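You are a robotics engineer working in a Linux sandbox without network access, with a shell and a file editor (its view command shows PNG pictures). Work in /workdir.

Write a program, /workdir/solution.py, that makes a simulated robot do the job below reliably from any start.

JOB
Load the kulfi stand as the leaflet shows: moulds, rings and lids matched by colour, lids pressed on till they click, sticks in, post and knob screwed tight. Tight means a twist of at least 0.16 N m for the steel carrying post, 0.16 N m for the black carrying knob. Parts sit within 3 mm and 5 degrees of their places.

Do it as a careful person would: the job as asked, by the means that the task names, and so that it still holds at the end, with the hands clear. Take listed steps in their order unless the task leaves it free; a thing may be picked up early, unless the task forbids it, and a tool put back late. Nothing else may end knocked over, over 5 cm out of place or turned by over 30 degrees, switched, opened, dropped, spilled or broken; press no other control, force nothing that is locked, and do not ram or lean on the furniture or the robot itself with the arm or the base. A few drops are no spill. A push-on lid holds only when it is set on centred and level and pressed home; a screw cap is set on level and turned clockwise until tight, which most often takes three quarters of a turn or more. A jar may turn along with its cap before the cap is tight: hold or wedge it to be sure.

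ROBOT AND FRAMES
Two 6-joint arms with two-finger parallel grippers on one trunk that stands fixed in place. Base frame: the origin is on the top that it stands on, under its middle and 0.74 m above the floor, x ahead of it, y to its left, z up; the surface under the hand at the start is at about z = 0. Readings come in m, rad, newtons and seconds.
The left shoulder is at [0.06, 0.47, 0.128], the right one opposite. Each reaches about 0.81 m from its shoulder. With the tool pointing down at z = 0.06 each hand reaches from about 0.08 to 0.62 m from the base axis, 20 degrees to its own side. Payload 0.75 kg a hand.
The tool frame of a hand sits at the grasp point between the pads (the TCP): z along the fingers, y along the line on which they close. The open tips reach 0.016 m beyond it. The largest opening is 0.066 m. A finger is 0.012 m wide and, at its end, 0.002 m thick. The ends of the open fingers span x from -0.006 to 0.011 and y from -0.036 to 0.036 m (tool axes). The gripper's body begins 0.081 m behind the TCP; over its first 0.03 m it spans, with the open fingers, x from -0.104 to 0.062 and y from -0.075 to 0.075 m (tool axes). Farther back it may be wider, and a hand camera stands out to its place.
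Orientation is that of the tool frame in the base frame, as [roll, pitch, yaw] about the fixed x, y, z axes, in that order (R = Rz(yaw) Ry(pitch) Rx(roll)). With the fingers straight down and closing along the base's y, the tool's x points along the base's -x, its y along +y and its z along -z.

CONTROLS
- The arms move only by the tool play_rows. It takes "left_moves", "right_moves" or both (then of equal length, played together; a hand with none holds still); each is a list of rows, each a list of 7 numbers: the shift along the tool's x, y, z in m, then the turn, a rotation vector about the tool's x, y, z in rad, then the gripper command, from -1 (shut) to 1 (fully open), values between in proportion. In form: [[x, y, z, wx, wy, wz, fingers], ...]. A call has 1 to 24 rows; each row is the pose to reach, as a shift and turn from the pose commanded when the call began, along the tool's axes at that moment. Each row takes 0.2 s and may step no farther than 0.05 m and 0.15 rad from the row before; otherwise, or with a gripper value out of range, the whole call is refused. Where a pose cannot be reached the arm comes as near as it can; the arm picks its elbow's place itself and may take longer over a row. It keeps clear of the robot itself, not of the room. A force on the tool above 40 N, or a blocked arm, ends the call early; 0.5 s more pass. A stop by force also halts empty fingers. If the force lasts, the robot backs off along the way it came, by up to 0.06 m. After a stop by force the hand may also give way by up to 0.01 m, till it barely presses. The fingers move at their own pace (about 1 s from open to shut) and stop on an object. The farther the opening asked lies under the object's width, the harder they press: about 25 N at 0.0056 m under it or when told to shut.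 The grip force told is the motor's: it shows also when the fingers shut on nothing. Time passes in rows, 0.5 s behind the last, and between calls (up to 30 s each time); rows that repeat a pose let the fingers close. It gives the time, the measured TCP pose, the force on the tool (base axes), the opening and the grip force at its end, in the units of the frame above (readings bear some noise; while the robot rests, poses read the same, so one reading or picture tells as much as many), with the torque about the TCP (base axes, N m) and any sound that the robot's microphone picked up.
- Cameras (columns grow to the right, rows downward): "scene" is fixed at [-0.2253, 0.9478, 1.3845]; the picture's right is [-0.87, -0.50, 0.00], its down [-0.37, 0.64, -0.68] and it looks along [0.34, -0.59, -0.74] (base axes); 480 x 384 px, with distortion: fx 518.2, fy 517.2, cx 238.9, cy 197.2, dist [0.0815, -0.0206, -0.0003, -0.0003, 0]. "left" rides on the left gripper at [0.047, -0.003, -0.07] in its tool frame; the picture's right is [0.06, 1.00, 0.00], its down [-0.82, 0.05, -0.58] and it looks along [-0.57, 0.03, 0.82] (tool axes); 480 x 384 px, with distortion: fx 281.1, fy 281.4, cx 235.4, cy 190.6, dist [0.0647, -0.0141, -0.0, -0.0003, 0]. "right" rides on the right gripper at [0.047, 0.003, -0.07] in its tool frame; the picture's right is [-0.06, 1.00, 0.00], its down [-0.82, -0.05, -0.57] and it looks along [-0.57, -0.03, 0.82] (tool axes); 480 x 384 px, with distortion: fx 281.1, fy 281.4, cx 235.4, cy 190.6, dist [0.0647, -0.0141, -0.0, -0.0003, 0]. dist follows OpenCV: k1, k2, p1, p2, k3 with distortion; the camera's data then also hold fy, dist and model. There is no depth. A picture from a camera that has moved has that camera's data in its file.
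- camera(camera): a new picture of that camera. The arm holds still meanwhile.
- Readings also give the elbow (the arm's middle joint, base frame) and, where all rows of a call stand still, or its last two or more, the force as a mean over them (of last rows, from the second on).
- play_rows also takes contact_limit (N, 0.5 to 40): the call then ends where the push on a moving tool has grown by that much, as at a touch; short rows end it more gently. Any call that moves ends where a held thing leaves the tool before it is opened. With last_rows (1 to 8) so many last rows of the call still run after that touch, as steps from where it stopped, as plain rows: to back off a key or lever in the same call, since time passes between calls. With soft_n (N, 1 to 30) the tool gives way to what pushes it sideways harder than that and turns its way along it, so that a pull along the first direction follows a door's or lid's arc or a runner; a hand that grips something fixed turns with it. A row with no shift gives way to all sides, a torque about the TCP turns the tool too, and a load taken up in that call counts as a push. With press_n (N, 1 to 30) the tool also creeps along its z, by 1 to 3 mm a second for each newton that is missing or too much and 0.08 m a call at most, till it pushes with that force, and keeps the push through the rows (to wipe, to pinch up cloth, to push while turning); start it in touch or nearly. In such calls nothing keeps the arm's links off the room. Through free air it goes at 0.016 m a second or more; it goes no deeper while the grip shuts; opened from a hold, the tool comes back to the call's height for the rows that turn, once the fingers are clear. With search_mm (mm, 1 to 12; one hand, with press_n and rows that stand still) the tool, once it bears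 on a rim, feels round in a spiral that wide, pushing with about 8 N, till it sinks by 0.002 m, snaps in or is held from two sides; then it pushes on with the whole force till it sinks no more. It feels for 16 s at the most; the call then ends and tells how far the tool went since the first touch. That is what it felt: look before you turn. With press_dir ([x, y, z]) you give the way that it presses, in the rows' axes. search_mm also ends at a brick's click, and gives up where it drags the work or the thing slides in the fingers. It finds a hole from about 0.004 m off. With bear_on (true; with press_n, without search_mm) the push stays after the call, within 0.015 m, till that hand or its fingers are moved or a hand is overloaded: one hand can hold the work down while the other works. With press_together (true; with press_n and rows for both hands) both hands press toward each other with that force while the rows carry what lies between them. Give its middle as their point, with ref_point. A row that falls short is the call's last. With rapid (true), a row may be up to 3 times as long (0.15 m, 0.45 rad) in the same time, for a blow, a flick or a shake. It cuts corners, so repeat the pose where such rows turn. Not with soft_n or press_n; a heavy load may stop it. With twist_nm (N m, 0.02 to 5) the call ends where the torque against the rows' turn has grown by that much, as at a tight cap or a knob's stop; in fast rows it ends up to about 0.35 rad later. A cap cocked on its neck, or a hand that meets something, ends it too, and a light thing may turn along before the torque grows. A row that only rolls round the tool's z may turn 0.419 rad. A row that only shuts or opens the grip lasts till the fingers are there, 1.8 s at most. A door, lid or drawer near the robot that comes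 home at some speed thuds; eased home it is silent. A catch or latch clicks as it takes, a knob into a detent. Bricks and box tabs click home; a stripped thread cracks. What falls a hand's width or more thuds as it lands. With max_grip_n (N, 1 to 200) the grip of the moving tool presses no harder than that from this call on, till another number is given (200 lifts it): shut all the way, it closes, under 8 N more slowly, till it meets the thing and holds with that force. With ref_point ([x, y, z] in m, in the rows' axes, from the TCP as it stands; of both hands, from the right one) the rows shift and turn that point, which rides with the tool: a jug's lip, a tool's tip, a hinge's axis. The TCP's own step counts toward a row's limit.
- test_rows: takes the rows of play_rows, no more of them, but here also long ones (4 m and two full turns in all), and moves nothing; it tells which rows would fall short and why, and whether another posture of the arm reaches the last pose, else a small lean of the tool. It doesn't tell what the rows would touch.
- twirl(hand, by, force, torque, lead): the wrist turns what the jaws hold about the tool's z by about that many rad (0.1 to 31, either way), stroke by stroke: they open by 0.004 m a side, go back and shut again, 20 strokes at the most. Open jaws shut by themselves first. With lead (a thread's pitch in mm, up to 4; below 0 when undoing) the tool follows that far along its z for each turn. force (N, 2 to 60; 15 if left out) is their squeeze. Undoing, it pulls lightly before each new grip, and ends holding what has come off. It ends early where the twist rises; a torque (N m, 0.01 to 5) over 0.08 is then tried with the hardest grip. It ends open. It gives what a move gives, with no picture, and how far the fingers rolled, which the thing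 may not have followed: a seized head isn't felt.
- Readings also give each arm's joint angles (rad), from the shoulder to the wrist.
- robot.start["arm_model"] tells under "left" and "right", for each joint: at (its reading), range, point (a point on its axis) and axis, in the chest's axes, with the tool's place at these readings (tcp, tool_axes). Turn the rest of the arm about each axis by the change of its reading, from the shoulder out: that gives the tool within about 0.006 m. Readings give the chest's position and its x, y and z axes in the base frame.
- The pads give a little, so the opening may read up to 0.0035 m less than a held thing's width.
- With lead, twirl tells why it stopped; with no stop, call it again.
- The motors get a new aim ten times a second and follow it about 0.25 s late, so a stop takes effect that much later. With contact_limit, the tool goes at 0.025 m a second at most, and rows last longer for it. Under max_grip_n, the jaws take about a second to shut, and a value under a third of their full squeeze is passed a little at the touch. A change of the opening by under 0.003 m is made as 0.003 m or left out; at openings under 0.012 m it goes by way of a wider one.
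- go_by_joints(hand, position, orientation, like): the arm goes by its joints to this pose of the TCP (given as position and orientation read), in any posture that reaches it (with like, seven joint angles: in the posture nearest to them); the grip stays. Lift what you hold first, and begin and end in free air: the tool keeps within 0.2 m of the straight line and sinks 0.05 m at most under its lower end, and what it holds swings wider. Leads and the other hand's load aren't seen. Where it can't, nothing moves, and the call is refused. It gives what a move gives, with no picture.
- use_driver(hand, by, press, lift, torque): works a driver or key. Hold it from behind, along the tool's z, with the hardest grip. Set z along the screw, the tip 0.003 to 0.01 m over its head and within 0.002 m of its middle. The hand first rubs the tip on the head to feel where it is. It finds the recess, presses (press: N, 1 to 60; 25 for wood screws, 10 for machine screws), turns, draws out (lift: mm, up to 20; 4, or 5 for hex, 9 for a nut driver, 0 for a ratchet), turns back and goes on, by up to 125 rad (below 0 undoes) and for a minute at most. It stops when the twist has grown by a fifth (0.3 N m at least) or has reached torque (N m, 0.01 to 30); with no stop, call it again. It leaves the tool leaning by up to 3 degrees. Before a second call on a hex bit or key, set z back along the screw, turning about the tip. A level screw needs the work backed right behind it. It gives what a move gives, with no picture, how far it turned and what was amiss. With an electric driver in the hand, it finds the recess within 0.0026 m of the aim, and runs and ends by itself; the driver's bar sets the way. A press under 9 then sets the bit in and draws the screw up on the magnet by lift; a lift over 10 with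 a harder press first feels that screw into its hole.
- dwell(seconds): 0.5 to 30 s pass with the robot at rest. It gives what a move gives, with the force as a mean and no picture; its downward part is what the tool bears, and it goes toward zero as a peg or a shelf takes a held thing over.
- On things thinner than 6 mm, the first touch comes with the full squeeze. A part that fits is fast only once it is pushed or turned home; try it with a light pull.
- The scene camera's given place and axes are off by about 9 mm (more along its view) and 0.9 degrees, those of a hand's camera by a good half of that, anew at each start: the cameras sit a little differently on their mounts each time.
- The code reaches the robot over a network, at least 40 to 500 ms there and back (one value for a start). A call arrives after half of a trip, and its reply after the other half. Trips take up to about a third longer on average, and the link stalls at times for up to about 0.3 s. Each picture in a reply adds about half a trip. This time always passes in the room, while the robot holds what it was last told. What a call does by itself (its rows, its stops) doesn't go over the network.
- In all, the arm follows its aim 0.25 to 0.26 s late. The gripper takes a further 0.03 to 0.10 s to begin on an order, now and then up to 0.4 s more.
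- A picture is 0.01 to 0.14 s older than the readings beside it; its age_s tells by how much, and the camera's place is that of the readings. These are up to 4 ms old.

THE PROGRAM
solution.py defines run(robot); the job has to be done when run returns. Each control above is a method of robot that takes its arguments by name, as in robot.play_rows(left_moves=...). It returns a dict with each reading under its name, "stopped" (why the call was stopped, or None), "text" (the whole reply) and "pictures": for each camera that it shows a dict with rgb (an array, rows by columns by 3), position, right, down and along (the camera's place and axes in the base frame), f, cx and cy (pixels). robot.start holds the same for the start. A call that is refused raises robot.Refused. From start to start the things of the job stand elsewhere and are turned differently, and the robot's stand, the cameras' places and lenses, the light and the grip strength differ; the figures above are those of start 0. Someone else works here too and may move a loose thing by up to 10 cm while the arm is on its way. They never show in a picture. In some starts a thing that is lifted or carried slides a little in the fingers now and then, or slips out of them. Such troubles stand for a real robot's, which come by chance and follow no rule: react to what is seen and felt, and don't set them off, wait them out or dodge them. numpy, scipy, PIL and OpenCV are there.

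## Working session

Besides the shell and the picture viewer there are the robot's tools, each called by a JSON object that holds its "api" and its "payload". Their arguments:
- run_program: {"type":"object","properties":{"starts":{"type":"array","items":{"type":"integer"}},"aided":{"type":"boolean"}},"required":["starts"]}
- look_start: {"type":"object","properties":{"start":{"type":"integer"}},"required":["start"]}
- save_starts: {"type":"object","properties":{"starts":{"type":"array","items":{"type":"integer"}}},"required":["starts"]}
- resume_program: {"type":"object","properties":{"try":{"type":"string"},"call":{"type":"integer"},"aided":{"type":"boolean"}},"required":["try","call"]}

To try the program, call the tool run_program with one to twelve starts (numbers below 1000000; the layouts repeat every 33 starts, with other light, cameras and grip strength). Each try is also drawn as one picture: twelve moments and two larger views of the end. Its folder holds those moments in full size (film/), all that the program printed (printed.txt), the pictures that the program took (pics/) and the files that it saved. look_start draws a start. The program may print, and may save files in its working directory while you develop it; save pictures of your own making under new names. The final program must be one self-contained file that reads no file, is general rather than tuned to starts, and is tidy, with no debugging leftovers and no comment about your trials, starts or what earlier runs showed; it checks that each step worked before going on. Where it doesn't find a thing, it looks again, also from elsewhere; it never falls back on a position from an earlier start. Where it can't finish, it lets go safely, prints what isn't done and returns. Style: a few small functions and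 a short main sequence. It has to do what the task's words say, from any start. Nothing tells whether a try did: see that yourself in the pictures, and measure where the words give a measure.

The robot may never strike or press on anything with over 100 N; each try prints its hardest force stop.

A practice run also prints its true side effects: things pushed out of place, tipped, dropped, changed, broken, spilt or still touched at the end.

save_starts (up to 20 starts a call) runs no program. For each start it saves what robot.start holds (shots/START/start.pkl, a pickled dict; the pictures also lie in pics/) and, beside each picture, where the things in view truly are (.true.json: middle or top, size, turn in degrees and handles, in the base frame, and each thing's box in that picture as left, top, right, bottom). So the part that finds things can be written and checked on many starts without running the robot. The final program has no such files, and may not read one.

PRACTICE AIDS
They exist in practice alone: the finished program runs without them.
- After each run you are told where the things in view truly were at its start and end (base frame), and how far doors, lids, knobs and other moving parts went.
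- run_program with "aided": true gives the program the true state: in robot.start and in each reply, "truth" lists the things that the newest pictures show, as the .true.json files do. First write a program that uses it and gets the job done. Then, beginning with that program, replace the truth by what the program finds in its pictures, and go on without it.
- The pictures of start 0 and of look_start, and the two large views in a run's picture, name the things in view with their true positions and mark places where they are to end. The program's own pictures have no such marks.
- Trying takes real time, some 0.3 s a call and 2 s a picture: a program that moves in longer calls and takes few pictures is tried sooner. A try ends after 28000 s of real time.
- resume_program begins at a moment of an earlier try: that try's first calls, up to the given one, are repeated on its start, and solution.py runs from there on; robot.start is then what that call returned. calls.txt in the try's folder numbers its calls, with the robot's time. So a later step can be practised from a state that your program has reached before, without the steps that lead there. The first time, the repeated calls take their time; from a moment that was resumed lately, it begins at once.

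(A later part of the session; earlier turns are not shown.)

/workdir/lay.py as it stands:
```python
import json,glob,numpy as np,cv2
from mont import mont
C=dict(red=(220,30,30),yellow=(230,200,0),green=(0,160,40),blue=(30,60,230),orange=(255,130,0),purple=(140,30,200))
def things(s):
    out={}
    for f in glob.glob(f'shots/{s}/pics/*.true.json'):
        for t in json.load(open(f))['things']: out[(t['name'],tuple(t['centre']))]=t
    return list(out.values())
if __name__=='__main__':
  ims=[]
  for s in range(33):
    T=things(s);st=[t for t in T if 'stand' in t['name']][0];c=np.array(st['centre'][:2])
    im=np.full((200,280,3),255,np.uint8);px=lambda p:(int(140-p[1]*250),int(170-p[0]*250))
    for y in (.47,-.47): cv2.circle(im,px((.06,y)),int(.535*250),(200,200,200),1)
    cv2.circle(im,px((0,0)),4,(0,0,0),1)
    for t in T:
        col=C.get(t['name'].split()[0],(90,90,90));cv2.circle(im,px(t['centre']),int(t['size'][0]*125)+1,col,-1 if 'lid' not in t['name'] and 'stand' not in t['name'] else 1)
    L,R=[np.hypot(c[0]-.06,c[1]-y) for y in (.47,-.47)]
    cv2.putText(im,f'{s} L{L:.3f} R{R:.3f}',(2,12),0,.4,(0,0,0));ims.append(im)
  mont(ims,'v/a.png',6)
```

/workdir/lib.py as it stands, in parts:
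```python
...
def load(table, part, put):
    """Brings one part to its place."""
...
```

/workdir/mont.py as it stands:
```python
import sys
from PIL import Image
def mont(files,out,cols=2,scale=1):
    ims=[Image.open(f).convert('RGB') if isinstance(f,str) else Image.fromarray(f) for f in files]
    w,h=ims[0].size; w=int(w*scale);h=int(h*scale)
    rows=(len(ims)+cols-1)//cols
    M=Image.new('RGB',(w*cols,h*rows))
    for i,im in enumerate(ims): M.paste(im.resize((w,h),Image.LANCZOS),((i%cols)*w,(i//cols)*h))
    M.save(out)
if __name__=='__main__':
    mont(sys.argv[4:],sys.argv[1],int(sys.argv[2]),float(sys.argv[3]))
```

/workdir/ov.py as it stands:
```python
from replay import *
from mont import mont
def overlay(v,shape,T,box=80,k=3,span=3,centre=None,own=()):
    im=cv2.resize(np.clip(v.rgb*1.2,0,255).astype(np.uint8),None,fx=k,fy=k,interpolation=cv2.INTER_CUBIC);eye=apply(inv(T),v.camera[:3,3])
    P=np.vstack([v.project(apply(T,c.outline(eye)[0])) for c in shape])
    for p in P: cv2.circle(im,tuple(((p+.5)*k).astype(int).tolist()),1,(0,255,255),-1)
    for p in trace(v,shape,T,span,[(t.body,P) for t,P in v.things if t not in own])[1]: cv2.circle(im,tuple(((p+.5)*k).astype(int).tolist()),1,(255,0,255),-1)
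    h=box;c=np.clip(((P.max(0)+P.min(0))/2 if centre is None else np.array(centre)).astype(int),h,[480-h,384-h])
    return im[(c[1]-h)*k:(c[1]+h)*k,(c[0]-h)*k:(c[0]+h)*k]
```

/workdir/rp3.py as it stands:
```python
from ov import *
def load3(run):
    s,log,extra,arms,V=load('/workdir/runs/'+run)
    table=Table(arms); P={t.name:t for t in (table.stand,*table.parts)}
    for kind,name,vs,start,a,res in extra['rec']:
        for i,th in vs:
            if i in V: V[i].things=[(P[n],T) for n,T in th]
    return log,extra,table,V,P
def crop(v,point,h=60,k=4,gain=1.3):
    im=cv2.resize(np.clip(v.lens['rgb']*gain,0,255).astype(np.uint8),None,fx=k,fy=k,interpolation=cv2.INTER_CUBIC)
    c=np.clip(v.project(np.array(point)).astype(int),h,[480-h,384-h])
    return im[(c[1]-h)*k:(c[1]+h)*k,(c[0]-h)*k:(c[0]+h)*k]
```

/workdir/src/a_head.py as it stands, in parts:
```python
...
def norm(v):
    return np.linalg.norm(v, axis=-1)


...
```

{"api": "run_program", "payload": {"starts": [212,216,217,218,221,223,224,225,227,230]}}

```text
start 212: the program ran to its end; ended at 157 s after 113 calls; force stops 0; side effects: none; picture: runs/030_start212/film.png
truly, at the start (base frame, m): kulfi stand middle [0.271, 0.077, 0.034], turned 99.0 degrees; red kulfi mould middle [0.27, 0.245, 0.054], turned -90.0 degrees; kulfi stick middle [0.332, -0.16, 0.051], turned -87.0 degrees; yellow kulfi mould middle [0.143, 0.309, 0.048], turned -157.0 degrees; kulfi stick middle [0.335, -0.215, 0.051], turned -87.0 degrees; green kulfi mould middle [0.345, 0.245, 0.054], turned -90.0 degrees; kulfi stick middle [0.338, -0.27, 0.051], turned -87.0 degrees; blue kulfi mould middle [0.048, 0.163, 0.048], turned 75.0 degrees; kulfi stick middle [0.392, -0.157, 0.051], turned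 -87.0 degrees; orange kulfi mould middle [0.066, 0.301, 0.048], turned 85.0 degrees; kulfi stick middle [0.395, -0.212, 0.051], turned -87.0 degrees; purple kulfi mould middle [0.345, 0.325, 0.054], turned -90.0 degrees; kulfi stick middle [0.398, -0.267, 0.051], turned -87.0 degrees; red mould lid middle [0.261, -0.224, 0.007], turned -73.0 degrees; yellow mould lid middle [0.144, -0.352, 0.007], turned -66.0 degrees; green mould lid middle [0.074, -0.093, 0.007], turned 173.0 degrees
truly, at the end (base frame, m): kulfi stand middle [0.271, 0.077, 0.034], turned 99.0 degrees; red kulfi mould middle [0.27, 0.245, 0.054], turned -90.0 degrees; kulfi stick middle [0.332, -0.16, 0.051], turned -87.0 degrees; yellow kulfi mould middle [0.143, 0.309, 0.048], turned -157.0 degrees; kulfi stick middle [0.335, -0.215, 0.051], turned -87.0 degrees; green kulfi mould middle [0.345, 0.245, 0.054], turned -90.0 degrees; blue kulfi mould middle [0.048, 0.163, 0.048], turned 75.0 degrees; kulfi stick middle [0.392, -0.157, 0.051], turned -87.0 degrees; orange kulfi mould middle [0.066, 0.301, 0.048], turned 85.0 degrees; purple kulfi mould middle [0.345, 0.325, 0.054], turned -90.0 degrees; red mould lid middle [0.261, -0.224, 0.007], turned -73.0 degrees; yellow mould lid middle [0.144, -0.352, 0.007], turned -66.0 degrees; green mould lid middle [0.074, -0.093, 0.007], turned 173.0 degrees; orange mould lid middle [0.205, -0.12, 0.007], turned -167.0 degrees; purple mould lid middle [0.153, -0.236, 0.007], turned -118.0 degrees; black carrying knob middle [0.219, 0.492, 0.012], turned -172.0 degrees

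start 216: the program ran to its end; ended at 152 s after 113 calls; force stops 0; side effects: none; picture: runs/030_start216/film.png
truly, at the start (base frame, m): kulfi stand middle [0.409, 0.077, 0.034], turned -79.0 degrees; red kulfi mould middle [0.37, 0.245, 0.054], turned -90.0 degrees; kulfi stick middle [0.482, -0.118, 0.051], turned -97.0 degrees; yellow kulfi mould middle [0.2, 0.369, 0.048], turned -92.0 degrees; kulfi stick middle [0.475, -0.173, 0.051], turned -97.0 degrees; green kulfi mould middle [0.445, 0.245, 0.054], turned -90.0 degrees; kulfi stick middle [0.469, -0.227, 0.051], turned -97.0 degrees; blue kulfi mould middle [0.137, 0.242, 0.048], turned -53.0 degrees; kulfi stick middle [0.541, -0.125, 0.051], turned -97.0 degrees; orange kulfi mould middle [0.414, 0.397, 0.048], turned 118.0 degrees; kulfi stick middle [0.535, -0.18, 0.051], turned -97.0 degrees; purple kulfi mould middle [0.445, 0.325, 0.054], turned -90.0 degrees; kulfi stick middle [0.528, -0.235, 0.051], turned -97.0 degrees; red mould lid middle [0.38, -0.232, 0.007], turned -105.0 degrees; green mould lid middle [0.214, -0.015, 0.007], turned -167.0 degrees; blue mould lid middle [0.341, -0.359, 0.007], turned -9.0 degrees
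truly, at the end (base frame, m): kulfi stand middle [0.409, 0.077, 0.034], turned -79.0 degrees; red kulfi mould middle [0.37, 0.245, 0.054], turned -90.0 degrees; kulfi stick middle [0.482, -0.118, 0.051], turned -97.0 degrees; yellow kulfi mould middle [0.2, 0.369, 0.048], turned -92.0 degrees; kulfi stick middle [0.475, -0.173, 0.051], turned -97.0 degrees; green kulfi mould middle [0.445, 0.245, 0.054], turned -90.0 degrees; blue kulfi mould middle [0.137, 0.242, 0.048], turned -53.0 degrees; kulfi stick middle [0.541, -0.125, 0.051], turned -97.0 degrees; orange kulfi mould middle [0.414, 0.397, 0.048], turned 118.0 degrees; kulfi stick middle [0.535, -0.18, 0.051], turned -97.0 degrees; purple kulfi mould middle [0.445, 0.325, 0.054], turned -90.0 degrees; kulfi stick middle [0.528, -0.235, 0.051], turned -97.0 degrees; green mould lid middle [0.214, -0.015, 0.007], turned -167.0 degrees; orange mould lid middle [0.385, -0.109, 0.007], turned -108.0 degrees; steel carrying post middle [0.552, 0.45, 0.066], turned -63.0 degrees; black carrying knob middle [0.239, 0.443, 0.012], turned -164.0 degrees

start 217: the program ran to its end; ended at 157 s after 113 calls; force stops 0; side effects: none; picture: runs/030_start217/film.png
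truly, at the start (base frame, m): kulfi stand middle [0.344, -0.016, 0.034], turned -90.0 degrees; red kulfi mould middle [0.326, 0.125, 0.048], turned 94.0 degrees; kulfi stick middle [0.428, -0.191, 0.051], turned -88.0 degrees; yellow kulfi mould middle [0.239, 0.28, 0.054], turned -91.0 degrees; kulfi stick middle [0.429, -0.246, 0.051], turned -88.0 degrees; green kulfi mould middle [0.388, 0.198, 0.054], turned -91.0 degrees; kulfi stick middle [0.431, -0.301, 0.051], turned -88.0 degrees; blue kulfi mould middle [0.136, 0.072, 0.048], turned 13.0 degrees; kulfi stick middle [0.488, -0.189, 0.051], turned -88.0 degrees; orange kulfi mould middle [0.314, 0.279, 0.054], turned -91.0 degrees; kulfi stick middle [0.489, -0.244, 0.051], turned -88.0 degrees; purple kulfi mould middle [0.389, 0.278, 0.054], turned -91.0 degrees; kulfi stick middle [0.491, -0.299, 0.051], turned -88.0 degrees; red mould lid middle [0.347, -0.195, 0.007], turned -81.0 degrees; yellow mould lid middle [0.256, -0.424, 0.007], turned -76.0 degrees; green mould lid middle [0.171, -0.022, 0.007], turned -68.0 degrees
truly, at the end (base frame, m): kulfi stand middle [0.344, -0.016, 0.034], turned -90.0 degrees; red kulfi mould middle [0.326, 0.125, 0.048], turned 94.0 degrees; kulfi stick middle [0.428, -0.191, 0.051], turned -88.0 degrees; yellow kulfi mould middle [0.239, 0.28, 0.054], turned -91.0 degrees; kulfi stick middle [0.429, -0.246, 0.051], turned -88.0 degrees; green kulfi mould middle [0.388, 0.198, 0.054], turned -91.0 degrees; kulfi stick middle [0.431, -0.301, 0.051], turned -88.0 degrees; blue kulfi mould middle [0.136, 0.072, 0.048], turned 13.0 degrees; kulfi stick middle [0.488, -0.189, 0.051], turned -88.0 degrees; orange kulfi mould middle [0.314, 0.279, 0.054], turned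 -91.0 degrees; kulfi stick middle [0.489, -0.244, 0.051], turned -88.0 degrees; kulfi stick middle [0.491, -0.299, 0.051], turned -88.0 degrees; red mould lid middle [0.347, -0.195, 0.007], turned -81.0 degrees; yellow mould lid middle [0.256, -0.424, 0.007], turned -76.0 degrees; green mould lid middle [0.171, -0.022, 0.007], turned -68.0 degrees; blue mould lid middle [0.166, -0.352, 0.007], turned 12.0 degrees

start 218: the program ran to its end; ended at 154 s after 113 calls; force stops 0; side effects: none; picture: runs/030_start218/film.png
truly, at the start (base frame, m): kulfi stand middle [0.284, 0.03, 0.034], turned -92.0 degrees; red kulfi mould middle [0.293, 0.176, 0.048], turned -124.0 degrees; kulfi stick middle [0.39, -0.151, 0.051], turned -95.0 degrees; yellow kulfi mould middle [0.019, 0.292, 0.048], turned 81.0 degrees; kulfi stick middle [0.385, -0.206, 0.051], turned -95.0 degrees; green kulfi mould middle [0.379, 0.2, 0.054], turned -111.0 degrees; kulfi stick middle [0.38, -0.261, 0.051], turned -95.0 degrees; blue kulfi mould middle [0.07, 0.15, 0.048], turned 170.0 degrees; kulfi stick middle [0.449, -0.156, 0.051], turned -95.0 degrees; orange kulfi mould middle [0.337, 0.302, 0.054], turned -111.0 degrees; kulfi stick middle [0.445, -0.211, 0.051], turned -95.0 degrees; purple kulfi mould middle [0.407, 0.275, 0.054], turned -111.0 degrees; kulfi stick middle [0.44, -0.266, 0.051], turned -95.0 degrees; red mould lid middle [0.264, -0.229, 0.007], turned -101.0 degrees; yellow mould lid middle [0.044, -0.244, 0.007], turned -1.0 degrees; green mould lid middle [0.095, -0.126, 0.007], turned 39.0 degrees
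truly, at the end (base frame, m): kulfi stand middle [0.284, 0.03, 0.034], turned -92.0 degrees; red kulfi mould middle [0.293, 0.176, 0.048], turned -124.0 degrees; kulfi stick middle [0.39, -0.151, 0.051], turned -95.0 degrees; yellow kulfi mould middle [0.019, 0.292, 0.048], turned 81.0 degrees; kulfi stick middle [0.385, -0.206, 0.051], turned -95.0 degrees; green kulfi mould middle [0.379, 0.2, 0.054], turned -111.0 degrees; kulfi stick middle [0.38, -0.261, 0.051], turned -95.0 degrees; blue kulfi mould middle [0.07, 0.15, 0.048], turned 170.0 degrees; kulfi stick middle [0.449, -0.156, 0.051], turned -95.0 degrees; kulfi stick middle [0.445, -0.211, 0.051], turned -95.0 degrees; purple kulfi mould middle [0.407, 0.275, 0.054], turned -111.0 degrees; kulfi stick middle [0.44, -0.266, 0.051], turned -95.0 degrees; red mould lid middle [0.264, -0.229, 0.007], turned -101.0 degrees; yellow mould lid middle [0.044, -0.244, 0.007], turned -1.0 degrees; green mould lid middle [0.095, -0.126, 0.007], turned 39.0 degrees; blue mould lid middle [0.298, -0.334, 0.007], turned -11.0 degrees

start 221: the program ran to its end; ended at 153 s after 113 calls; force stops 0; side effects: none; picture: runs/030_start221/film.png
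truly, at the start (base frame, m): kulfi stand middle [0.34, 0.048, 0.034], turned -74.0 degrees; red kulfi mould middle [0.415, 0.241, 0.054], turned -89.0 degrees; kulfi stick middle [0.47, -0.132, 0.051], turned -85.0 degrees; yellow kulfi mould middle [0.274, 0.399, 0.048], turned -58.0 degrees; green kulfi mould middle [0.49, 0.242, 0.054], turned -89.0 degrees; blue kulfi mould middle [0.153, 0.182, 0.048], turned 174.0 degrees; kulfi stick middle [0.53, -0.127, 0.051], turned -85.0 degrees; orange kulfi mould middle [0.415, 0.321, 0.054], turned -89.0 degrees; kulfi stick middle [0.534, -0.182, 0.051], turned -85.0 degrees; purple kulfi mould middle [0.49, 0.322, 0.054], turned -89.0 degrees; kulfi stick middle [0.539, -0.237, 0.051], turned -85.0 degrees; red mould lid middle [0.358, -0.228, 0.007], turned -103.0 degrees; yellow mould lid middle [0.327, -0.336, 0.007], turned -102.0 degrees; green mould lid middle [0.147, -0.037, 0.007], turned -111.0 degrees; blue mould lid middle [0.348, -0.409, 0.007], turned -84.0 degrees; orange mould lid middle [0.366, -0.155, 0.007], turned -80.0 degrees
truly, at the end (base frame, m): kulfi stand middle [0.34, 0.048, 0.034], turned -74.0 degrees; red kulfi mould middle [0.415, 0.241, 0.054], turned -89.0 degrees; yellow kulfi mould middle [0.274, 0.399, 0.048], turned -58.0 degrees; green kulfi mould middle [0.49, 0.242, 0.054], turned -89.0 degrees; orange kulfi mould middle [0.415, 0.321, 0.054], turned -89.0 degrees; kulfi stick middle [0.534, -0.182, 0.051], turned -85.0 degrees; purple kulfi mould middle [0.49, 0.322, 0.054], turned -89.0 degrees; kulfi stick middle [0.539, -0.237, 0.051], turned -85.0 degrees; red mould lid middle [0.358, -0.228, 0.007], turned -103.0 degrees; yellow mould lid middle [0.327, -0.336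, 0.007], turned -102.0 degrees; green mould lid middle [0.147, -0.037, 0.007], turned -111.0 degrees; blue mould lid middle [0.348, -0.409, 0.007], turned -84.0 degrees; orange mould lid middle [0.366, -0.155, 0.007], turned -80.0 degrees; purple mould lid middle [0.249, -0.152, 0.007], turned -92.0 degrees; steel carrying post middle [0.488, 0.44, 0.066], turned -88.0 degrees; wooden filling block middle [0.415, 0.281, 0.018], turned -89.0 degrees

start 223: the program ran to its end; ended at 160 s after 113 calls; force stops 0; side effects: none; picture: runs/030_start223/film.png
truly, at the start (base frame, m): kulfi stand middle [0.37, -0.05, 0.034], turned -90.0 degrees; red kulfi mould middle [0.375, 0.153, 0.054], turned -92.0 degrees; kulfi stick middle [0.465, -0.248, 0.051], turned -94.0 degrees; yellow kulfi mould middle [0.141, 0.126, 0.048], turned -98.0 degrees; kulfi stick middle [0.46, -0.303, 0.051], turned -94.0 degrees; green kulfi mould middle [0.511, -0.001, 0.048], turned -97.0 degrees; kulfi stick middle [0.456, -0.357, 0.051], turned -94.0 degrees; blue kulfi mould middle [0.218, 0.136, 0.048], turned -105.0 degrees; kulfi stick middle [0.524, -0.252, 0.051], turned -94.0 degrees; orange kulfi mould middle [0.378, 0.233, 0.054], turned -92.0 degrees; kulfi stick middle [0.52, -0.307, 0.051], turned -94.0 degrees; purple kulfi mould middle [0.453, 0.23, 0.054], turned -92.0 degrees; kulfi stick middle [0.516, -0.362, 0.051], turned -94.0 degrees; red mould lid middle [0.336, -0.29, 0.007], turned 85.0 degrees; yellow mould lid middle [0.145, -0.329, 0.007], turned 84.0 degrees; green mould lid middle [0.213, -0.174, 0.007], turned 142.0 degrees
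truly, at the end (base frame, m): kulfi stand middle [0.37, -0.05, 0.034], turned -90.0 degrees; red kulfi mould middle [0.375, 0.153, 0.054], turned -92.0 degrees; kulfi stick middle [0.465, -0.248, 0.051], turned -94.0 degrees; yellow kulfi mould middle [0.141, 0.126, 0.048], turned -98.0 degrees; kulfi stick middle [0.46, -0.303, 0.051], turned -94.0 degrees; green kulfi mould middle [0.511, -0.001, 0.048], turned -97.0 degrees; kulfi stick middle [0.456, -0.357, 0.051], turned -94.0 degrees; blue kulfi mould middle [0.218, 0.136, 0.048], turned -105.0 degrees; kulfi stick middle [0.524, -0.252, 0.051], turned -94.0 degrees; orange kulfi mould middle [0.378, 0.233, 0.054], turned -92.0 degrees; kulfi stick middle [0.52, -0.307, 0.051], turned -94.0 degrees; purple kulfi mould middle [0.453, 0.23, 0.054], turned -92.0 degrees; kulfi stick middle [0.516, -0.362, 0.051], turned -94.0 degrees; red mould lid middle [0.336, -0.29, 0.007], turned 85.0 degrees; yellow mould lid middle [0.145, -0.329, 0.007], turned 84.0 degrees; green mould lid middle [0.213, -0.174, 0.007], turned 142.0 degrees

start 224: the program ran to its end; ended at 171 s after 113 calls; force stops 0; side effects: none; picture: runs/030_start224/film.png
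truly, at the start (base frame, m): kulfi stand middle [0.33, 0.041, 0.034], turned 179.0 degrees; red kulfi mould middle [0.406, 0.235, 0.054], turned -70.0 degrees; kulfi stick middle [0.431, -0.167, 0.051], turned -80.0 degrees; yellow kulfi mould middle [0.206, 0.36, 0.048], turned 82.0 degrees; kulfi stick middle [0.44, -0.221, 0.051], turned -80.0 degrees; green kulfi mould middle [0.476, 0.261, 0.054], turned -70.0 degrees; kulfi stick middle [0.45, -0.275, 0.051], turned -80.0 degrees; blue kulfi mould middle [0.167, 0.198, 0.048], turned -169.0 degrees; kulfi stick middle [0.49, -0.156, 0.051], turned -80.0 degrees; orange kulfi mould middle [0.378, 0.31, 0.054], turned -70.0 degrees; kulfi stick middle [0.499, -0.21, 0.051], turned -80.0 degrees; kulfi stick middle [0.509, -0.265, 0.051], turned -80.0 degrees; red mould lid middle [0.309, -0.204, 0.007], turned -71.0 degrees; yellow mould lid middle [0.159, -0.315, 0.007], turned 33.0 degrees; green mould lid middle [0.124, -0.067, 0.007], turned 90.0 degrees; blue mould lid middle [0.376, -0.369, 0.007], turned 133.0 degrees
truly, at the end (base frame, m): kulfi stand middle [0.33, 0.041, 0.034], turned 179.0 degrees; red kulfi mould middle [0.406, 0.235, 0.054], turned -70.0 degrees; kulfi stick middle [0.431, -0.167, 0.051], turned -80.0 degrees; yellow kulfi mould middle [0.206, 0.36, 0.048], turned 82.0 degrees; kulfi stick middle [0.44, -0.221, 0.051], turned -80.0 degrees; green kulfi mould middle [0.476, 0.261, 0.054], turned -70.0 degrees; kulfi stick middle [0.45, -0.275, 0.051], turned -80.0 degrees; blue kulfi mould middle [0.167, 0.198, 0.048], turned -169.0 degrees; kulfi stick middle [0.49, -0.156, 0.051], turned -80.0 degrees; orange kulfi mould middle [0.378, 0.31, 0.054], turned -70.0 degrees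; kulfi stick middle [0.499, -0.21, 0.051], turned -80.0 degrees; purple kulfi mould middle [0.448, 0.336, 0.054], turned -70.0 degrees; kulfi stick middle [0.509, -0.265, 0.051], turned -80.0 degrees; red mould lid middle [0.309, -0.204, 0.007], turned -71.0 degrees; yellow mould lid middle [0.159, -0.315, 0.007], turned 33.0 degrees; green mould lid middle [0.124, -0.067, 0.007], turned 90.0 degrees

start 225: the program ran to its end; ended at 153 s after 113 calls; force stops 0; side effects: none; picture: runs/030_start225/film.png
truly, at the start (base frame, m): kulfi stand middle [0.363, 0.044, 0.034], turned -91.0 degrees; red kulfi mould middle [0.311, 0.231, 0.054], turned 162.0 degrees; yellow kulfi mould middle [0.203, 0.388, 0.048], turned -83.0 degrees; kulfi stick middle [0.467, -0.213, 0.051], turned -74.0 degrees; green kulfi mould middle [0.486, 0.186, 0.048], turned -88.0 degrees; kulfi stick middle [0.482, -0.266, 0.051], turned -74.0 degrees; blue kulfi mould middle [0.225, 0.253, 0.048], turned -53.0 degrees; kulfi stick middle [0.51, -0.144, 0.051], turned -74.0 degrees; orange kulfi mould middle [0.383, 0.315, 0.054], turned -87.0 degrees; kulfi stick middle [0.525, -0.197, 0.051], turned -74.0 degrees; purple kulfi mould middle [0.457, 0.318, 0.054], turned -87.0 degrees; kulfi stick middle [0.54, -0.25, 0.051], turned -74.0 degrees; red mould lid middle [0.332, -0.244, 0.007], turned -142.0 degrees; green mould lid middle [0.233, -0.108, 0.007], turned -73.0 degrees; blue mould lid middle [0.337, -0.369, 0.007], turned 98.0 degrees; orange mould lid middle [0.374, -0.133, 0.007], turned 105.0 degrees
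truly, at the end (base frame, m): kulfi stand middle [0.363, 0.044, 0.034], turned -91.0 degrees; red kulfi mould middle [0.311, 0.231, 0.054], turned 162.0 degrees; yellow kulfi mould middle [0.203, 0.388, 0.048], turned -83.0 degrees; green kulfi mould middle [0.486, 0.186, 0.048], turned -88.0 degrees; kulfi stick middle [0.482, -0.266, 0.051], turned -74.0 degrees; blue kulfi mould middle [0.225, 0.253, 0.048], turned -53.0 degrees; kulfi stick middle [0.51, -0.144, 0.051], turned -74.0 degrees; orange kulfi mould middle [0.383, 0.315, 0.054], turned -87.0 degrees; purple kulfi mould middle [0.457, 0.318, 0.054], turned -87.0 degrees; kulfi stick middle [0.54, -0.25, 0.051], turned -74.0 degrees; red mould lid middle [0.332, -0.244, 0.007], turned -142.0 degrees; yellow mould lid middle [0.227, -0.289, 0.007], turned -32.0 degrees; blue mould lid middle [0.337, -0.369, 0.007], turned 98.0 degrees; purple mould lid middle [0.123, -0.151, 0.007], turned -54.0 degrees; steel carrying post middle [0.496, 0.459, 0.066], turned -75.0 degrees; black carrying knob middle [0.393, 0.427, 0.012], turned 64.0 degrees

start 227: the program ran to its end; ended at 216 s after 113 calls; force stops 0; side effects: none; picture: runs/030_start227/film.png
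truly, at the start (base frame, m): kulfi stand middle [0.285, 0.01, 0.034], turned 115.0 degrees; red kulfi mould middle [0.332, 0.193, 0.054], turned -89.0 degrees; kulfi stick middle [0.367, -0.191, 0.051], turned -76.0 degrees; yellow kulfi mould middle [0.048, 0.217, 0.048], turned 27.0 degrees; kulfi stick middle [0.381, -0.244, 0.051], turned -76.0 degrees; green kulfi mould middle [0.407, 0.194, 0.054], turned -89.0 degrees; kulfi stick middle [0.395, -0.297, 0.051], turned -76.0 degrees; blue kulfi mould middle [0.076, 0.061, 0.048], turned 16.0 degrees; kulfi stick middle [0.426, -0.176, 0.051], turned -76.0 degrees; orange kulfi mould middle [0.239, 0.325, 0.048], turned -19.0 degrees; kulfi stick middle [0.439, -0.229, 0.051], turned -76.0 degrees; purple kulfi mould middle [0.406, 0.274, 0.054], turned -89.0 degrees; kulfi stick middle [0.453, -0.283, 0.051], turned -76.0 degrees; red mould lid middle [0.29, -0.235, 0.007], turned 176.0 degrees; yellow mould lid middle [0.08, -0.33, 0.007], turned 77.0 degrees; green mould lid middle [0.117, -0.189, 0.007], turned -39.0 degrees
truly, at the end (base frame, m): kulfi stand middle [0.285, 0.01, 0.034], turned 115.0 degrees; red kulfi mould middle [0.332, 0.193, 0.054], turned -89.0 degrees; kulfi stick middle [0.367, -0.191, 0.051], turned -76.0 degrees; yellow kulfi mould middle [0.048, 0.217, 0.048], turned 27.0 degrees; kulfi stick middle [0.381, -0.244, 0.051], turned -76.0 degrees; green kulfi mould middle [0.407, 0.194, 0.054], turned -89.0 degrees; kulfi stick middle [0.395, -0.297, 0.051], turned -76.0 degrees; blue kulfi mould middle [0.076, 0.061, 0.048], turned 16.0 degrees; kulfi stick middle [0.426, -0.176, 0.051], turned -76.0 degrees; kulfi stick middle [0.439, -0.229, 0.051], turned -76.0 degrees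; purple kulfi mould middle [0.406, 0.274, 0.054], turned -89.0 degrees; kulfi stick middle [0.453, -0.283, 0.051], turned -76.0 degrees; red mould lid middle [0.29, -0.235, 0.007], turned 176.0 degrees; yellow mould lid middle [0.08, -0.33, 0.007], turned 77.0 degrees; green mould lid middle [0.117, -0.189, 0.007], turned -39.0 degrees; blue mould lid middle [0.265, -0.395, 0.007], turned 45.0 degrees

start 230: the program ran to its end; ended at 180 s after 113 calls; force stops 0; side effects: none; picture: runs/030_start230/film.png
truly, at the start (base frame, m): kulfi stand middle [0.306, -0.088, 0.034], turned -67.0 degrees; red kulfi mould middle [0.334, 0.107, 0.054], turned -89.0 degrees; kulfi stick middle [0.408, -0.297, 0.051], turned -85.0 degrees; yellow kulfi mould middle [0.087, 0.178, 0.048], turned 167.0 degrees; kulfi stick middle [0.412, -0.352, 0.051], turned -85.0 degrees; green kulfi mould middle [0.409, 0.108, 0.054], turned -89.0 degrees; kulfi stick middle [0.416, -0.407, 0.051], turned -85.0 degrees; blue kulfi mould middle [0.102, 0.006, 0.048], turned -142.0 degrees; kulfi stick middle [0.467, -0.293, 0.051], turned -85.0 degrees; orange kulfi mould middle [0.318, 0.24, 0.048], turned -78.0 degrees; kulfi stick middle [0.472, -0.347, 0.051], turned -85.0 degrees; purple kulfi mould middle [0.407, 0.188, 0.054], turned -89.0 degrees; kulfi stick middle [0.476, -0.402, 0.051], turned -85.0 degrees; red mould lid middle [0.241, -0.363, 0.007], turned -98.0 degrees; yellow mould lid middle [0.213, -0.492, 0.007], turned 12.0 degrees; green mould lid middle [0.104, -0.191, 0.007], turned -92.0 degrees
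truly, at the end (base frame, m): kulfi stand middle [0.306, -0.088, 0.034], turned -67.0 degrees; red kulfi mould middle [0.334, 0.107, 0.054], turned -89.0 degrees; kulfi stick middle [0.408, -0.297, 0.051], turned -85.0 degrees; yellow kulfi mould middle [0.087, 0.178, 0.048], turned 167.0 degrees; kulfi stick middle [0.412, -0.352, 0.051], turned -85.0 degrees; green kulfi mould middle [0.409, 0.108, 0.054], turned -89.0 degrees; kulfi stick middle [0.416, -0.407, 0.051], turned -85.0 degrees; blue kulfi mould middle [0.102, 0.006, 0.048], turned -142.0 degrees; kulfi stick middle [0.467, -0.293, 0.051], turned -85.0 degrees; orange kulfi mould middle [0.318, 0.24, 0.048], turned -78.0 degrees; kulfi stick middle [0.472, -0.347, 0.051], turned -85.0 degrees; purple kulfi mould middle [0.407, 0.188, 0.054], turned -89.0 degrees; kulfi stick middle [0.476, -0.402, 0.051], turned -85.0 degrees; red mould lid middle [0.241, -0.363, 0.007], turned -98.0 degrees; yellow mould lid middle [0.213, -0.492, 0.007], turned 12.0 degrees; green mould lid middle [0.104, -0.191, 0.007], turned -92.0 degrees
```

```bash
cd /workdir; for d in runs/029_start* runs/030_start*; do n=${d##*start}; cp $d/stock.pkl v/stock_$((n%33)).pkl; done; ls v/stock* | wc -l
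python3 - <<'E'
import re,pickle,glob,numpy as np
for l in open('runs/029_start198/notes.txt'):
    if 'probe' in l:
        m=re.search(r'\(row (\d+): ([^;]*)',l); print(' '.join(l.split()[2:6]), 'free' if not m else 'fails at r=%.3f %s'%(0.2-0.006*(int(m.group(1))-1),m.group(2)[:34]))
from lay import things
for n in range(33):
    b,bare,f,st=pickle.load(open(f'v/stock_{n}.pkl','rb'))
    if any(x is None for x in f): print(n,'MISSING',[i for i,x in enumerate(f) if x is None]); continue
    P=np.array([x[:2,3] for x in f]); dl=np.linalg.norm(P-[.06,.47],axis=1); dr=np.linalg.norm(P-[.06,-.47],axis=1); d=np.minimum(dl,dr)
    e=max(np.linalg.norm(P-t['centre'][:2],axis=1).min() for t in things(n) if 'stand' not in t['name'] and 'block' not in t['name'])
    print(n,'near',d.argmin(),d.min().round(3),'mast',np.linalg.norm(P,axis=1).min().round(3),'post',P[18].round(2),'knob',P[19].round(2),'err %.0f'%(e*1e3),end=' | ' if n%2==0 else '\n')
E
grep -h TROUBLE runs/029*/notes.txt runs/030*/notes.txt | head; grep -h "calib" runs/029*/notes.txt runs/030*/notes.txt | python3 -c "
import sys,re
m=[]
for l in sys.stdin:
    g=re.findall(r'\[([^\]]*)\]',l); x=[float(v) for v in g[1].split()]; m.append((max(x),len(x)))
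print(sorted(m)[-6:], sorted(set(n for _,n in m)))"
```

```text
33
0.019 0 -0.45 0 fails at r=0.104 the arm would meet the robot's bod
0.019 0 -0.45 0.06 fails at r=0.092 the arm would meet the robot's bod
0.019 0 -0.3 0 fails at r=0.110 the arm would meet the robot's bod
0.019 0 -0.3 0.06 fails at r=0.098 the arm would meet the robot's bod
0.019 0 -0.15 0 fails at r=0.116 the arm would meet the robot's bod
0.019 0 -0.15 0.06 fails at r=0.104 the arm would meet the robot's bod
0.019 0 0 0 fails at r=0.128 the arm would meet the robot's bod
0.019 0 0 0.06 fails at r=0.110 the arm would meet the robot's bod
0.019 0 0.15 0 fails at r=0.158 the arm would meet the robot's bod
0.019 0 0.15 0.06 fails at r=0.122 the arm would meet the robot's bod
0.019 -1.4 -0.45 0 fails at r=0.110 the arm would meet the robot's bod
0.019 -1.4 -0.45 0.06 fails at r=0.092 the arm would meet the robot's bod
0.019 -1.4 -0.3 0 fails at r=0.116 the arm would meet the robot's bod
0.019 -1.4 -0.3 0.06 fails at r=0.098 the arm would meet the robot's bod
0.019 -1.4 -0.15 0 fails at r=0.122 the arm would meet the robot's bod
0.019 -1.4 -0.15 0.06 fails at r=0.104 the arm would meet the robot's bod
0.019 -1.4 0 0 fails at r=0.128 the arm would meet the robot's bod
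0.019 -1.4 0 0.06 fails at r=0.116 the arm would meet the robot's bod
0.019 -1.4 0.15 0 fails at r=0.164 the arm would meet the robot's bod
0.019 -1.4 0.15 0.06 fails at r=0.128 the arm would meet the robot's bod
0.085 -0.7 -0.45 0 fails at r=0.116 the arm would meet the robot's bod
0.085 -0.7 -0.45 0.06 free
0.085 -0.7 -0.3 0 fails at r=0.116 the arm would meet the robot's bod
0.085 -0.7 -0.3 0.06 free
0.085 -0.7 -0.15 0 fails at r=0.110 the arm would meet the robot's bod
0.085 -0.7 -0.15 0.06 free
0.085 -0.7 0 0 fails at r=0.110 the arm would meet the robot's bod
0.085 -0.7 0 0.06 free
0.085 -0.7 0.15 0 fails at r=0.110 the arm would meet the robot's bod
0.085 -0.7 0.15 0.06 free
0 near 7 0.18 mast 0.167 post [0.48 0.38] knob [0.39 0.38] err 7 | 1 near 19 0.158 mast 0.107 post [0.41 0.43] knob [0.21 0.41] err 4
2 near 7 0.185 mast 0.171 post [0.31 0.49] knob [0.51 0.44] err 5 | 3 near 9 0.195 mast 0.186 post [0.5  0.45] knob [0.4 0.5] err 8
4 near 9 0.159 mast 0.172 post [0.42 0.46] knob [0.26 0.44] err 8 | 5 near 7 0.188 mast 0.173 post [0.57 0.38] knob [0.45 0.37] err 11
6 near 7 0.096 mast 0.096 post [0.39 0.36] knob [0.18 0.37] err 98 | 7 near 9 0.163 mast 0.105 post [0.35 0.39] knob [0.27 0.45] err 4
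8 near 19 0.165 mast 0.172 post [0.46 0.45] knob [0.22 0.42] err 8 | 9 near 7 0.215 mast 0.149 post [0.56 0.45] knob [0.3  0.42] err 5
10 near 7 0.195 mast 0.113 post [0.43 0.47] knob [0.34 0.42] err 8 | 11 near 19 0.194 mast 0.103 post [0.39 0.37] knob [0.22 0.36] err 13
12 near 19 0.14 mast 0.131 post [0.39 0.52] knob [0.2  0.49] err 11 | 13 near 19 0.183 mast 0.22 post [0.44 0.43] knob [0.24 0.42] err 12
14 near 7 0.143 mast 0.117 post [0.33 0.44] knob [0.22 0.49] err 9 | 15 near 7 0.189 mast 0.245 post [0.47 0.35] knob [0.28 0.43] err 8
16 near 7 0.201 mast 0.17 post [0.49 0.33] knob [0.36 0.41] err 11 | 17 near 1 0.152 mast 0.195 post [0.54 0.45] knob [0.4 0.4] err 8
18 near 1 0.172 mast 0.215 post [0.55 0.45] knob [0.24 0.44] err 6 | 19 near 19 0.151 mast 0.157 post [0.36 0.41] knob [0.18 0.37] err 6
20 near 1 0.179 mast 0.155 post [0.36 0.47] knob [0.26 0.42] err 6 | 21 near 19 0.158 mast 0.131 post [0.43 0.4 ] knob [0.13 0.33] err 11
22 near 7 0.166 mast 0.127 post [0.48 0.35] knob [0.43 0.43] err 8 | 23 near 1 0.223 mast 0.152 post [0.48 0.44] knob [0.3  0.48] err 8
24 near 7 0.169 mast 0.156 post [0.44 0.35] knob [0.19 0.34] err 5 | 25 near 9 0.163 mast 0.187 post [0.56 0.34] knob [0.21 0.39] err 10
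26 near 19 0.188 mast 0.148 post [0.53 0.45] knob [0.24 0.43] err 12 | 27 near 1 0.169 mast 0.197 post [0.5  0.46] knob [0.39 0.43] err 7
28 near 1 0.161 mast 0.173 post [0.56 0.41] knob [0.31 0.47] err 10 | 29 near 7 0.138 mast 0.101 post [0.45 0.4 ] knob [0.31 0.41] err 7
30 near 7 0.146 mast 0.2 post [0.54 0.33] knob [0.42 0.43] err 12 | 31 near 1 0.163 mast 0.101 post [0.47 0.36] knob [0.21 0.41] err 16
32 near 11 0.155 mast 0.097 post [0.43 0.29] knob [0.23 0.39] err 6 | [(5.6, 22), (5.7, 11), (5.8, 22), (6.4, 11), (6.4, 22), (7.5, 22)] [11, 22]
```

```bash
cd /workdir; grep -h "survey" runs/029_start204/notes.txt | cut -c1-420; cat > t5.py <<'E'
from rp3 import *
log,extra,table,V,P=load3('029_start204')
ids=[i for i in V if i>42][:6]
mont([V[i].lens['rgb'] for i in ids],'v/a.png',3,1)
E
python3 t5.py
```

```text
  83   survey scores red mould [0.37]
  83   survey scores yellow mould [0.31, 0.12, 0.06]
  83   survey scores green mould [0.53]
  83   survey scores blue mould [0.27]
  83   survey scores orange mould [0.4]
  83   survey scores purple mould [0.42]
  83   survey scores red lid [0.88, 0.18, 0.13]
  83   survey scores yellow lid [0.29, 0.26, 0.21]
  83   survey scores green lid [0.95, 0.33, 0.24]
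  83   survey scores blue lid [0.9, 0.24, 0.17]
  83   survey scores orange lid [0.94, 0.2, 0.11]
  83   survey scores purple lid [0.93, 0.2, 0.15]
  83   survey scores post [0.76, 0.22, 0.22]
  83   survey scores knob [0.88, 0.26, 0.23]
  83   survey scores red mould's stick [0.75, 0.73, 0.72, 0.66, 0.63, 0.41, 0.18]
  83 survey [('red', [0.28, 0.156]), ('yel', [0.115, 0.312]), ('gre', [0.355, 0.162]), ('blu', [0.07, 0.066]), ('ora', [0.271, 0.237]), ('pur', [0.346, 0.243]), ('red', [0.268, -0.339]), ('yel', [0.109, 0.387]), ('gre', [0.061, -0.135]), ('blu', [0.19, -0.387]), ('ora', [0.22, -0.21]), ('pur', [0.142, -0.246]), ('red', [0.391, -0.213]), ('yel', [0.412, -0.261]), ('gre', [0.376, -0.333]), ('blu', [0.358, -0.282]), ('o
```

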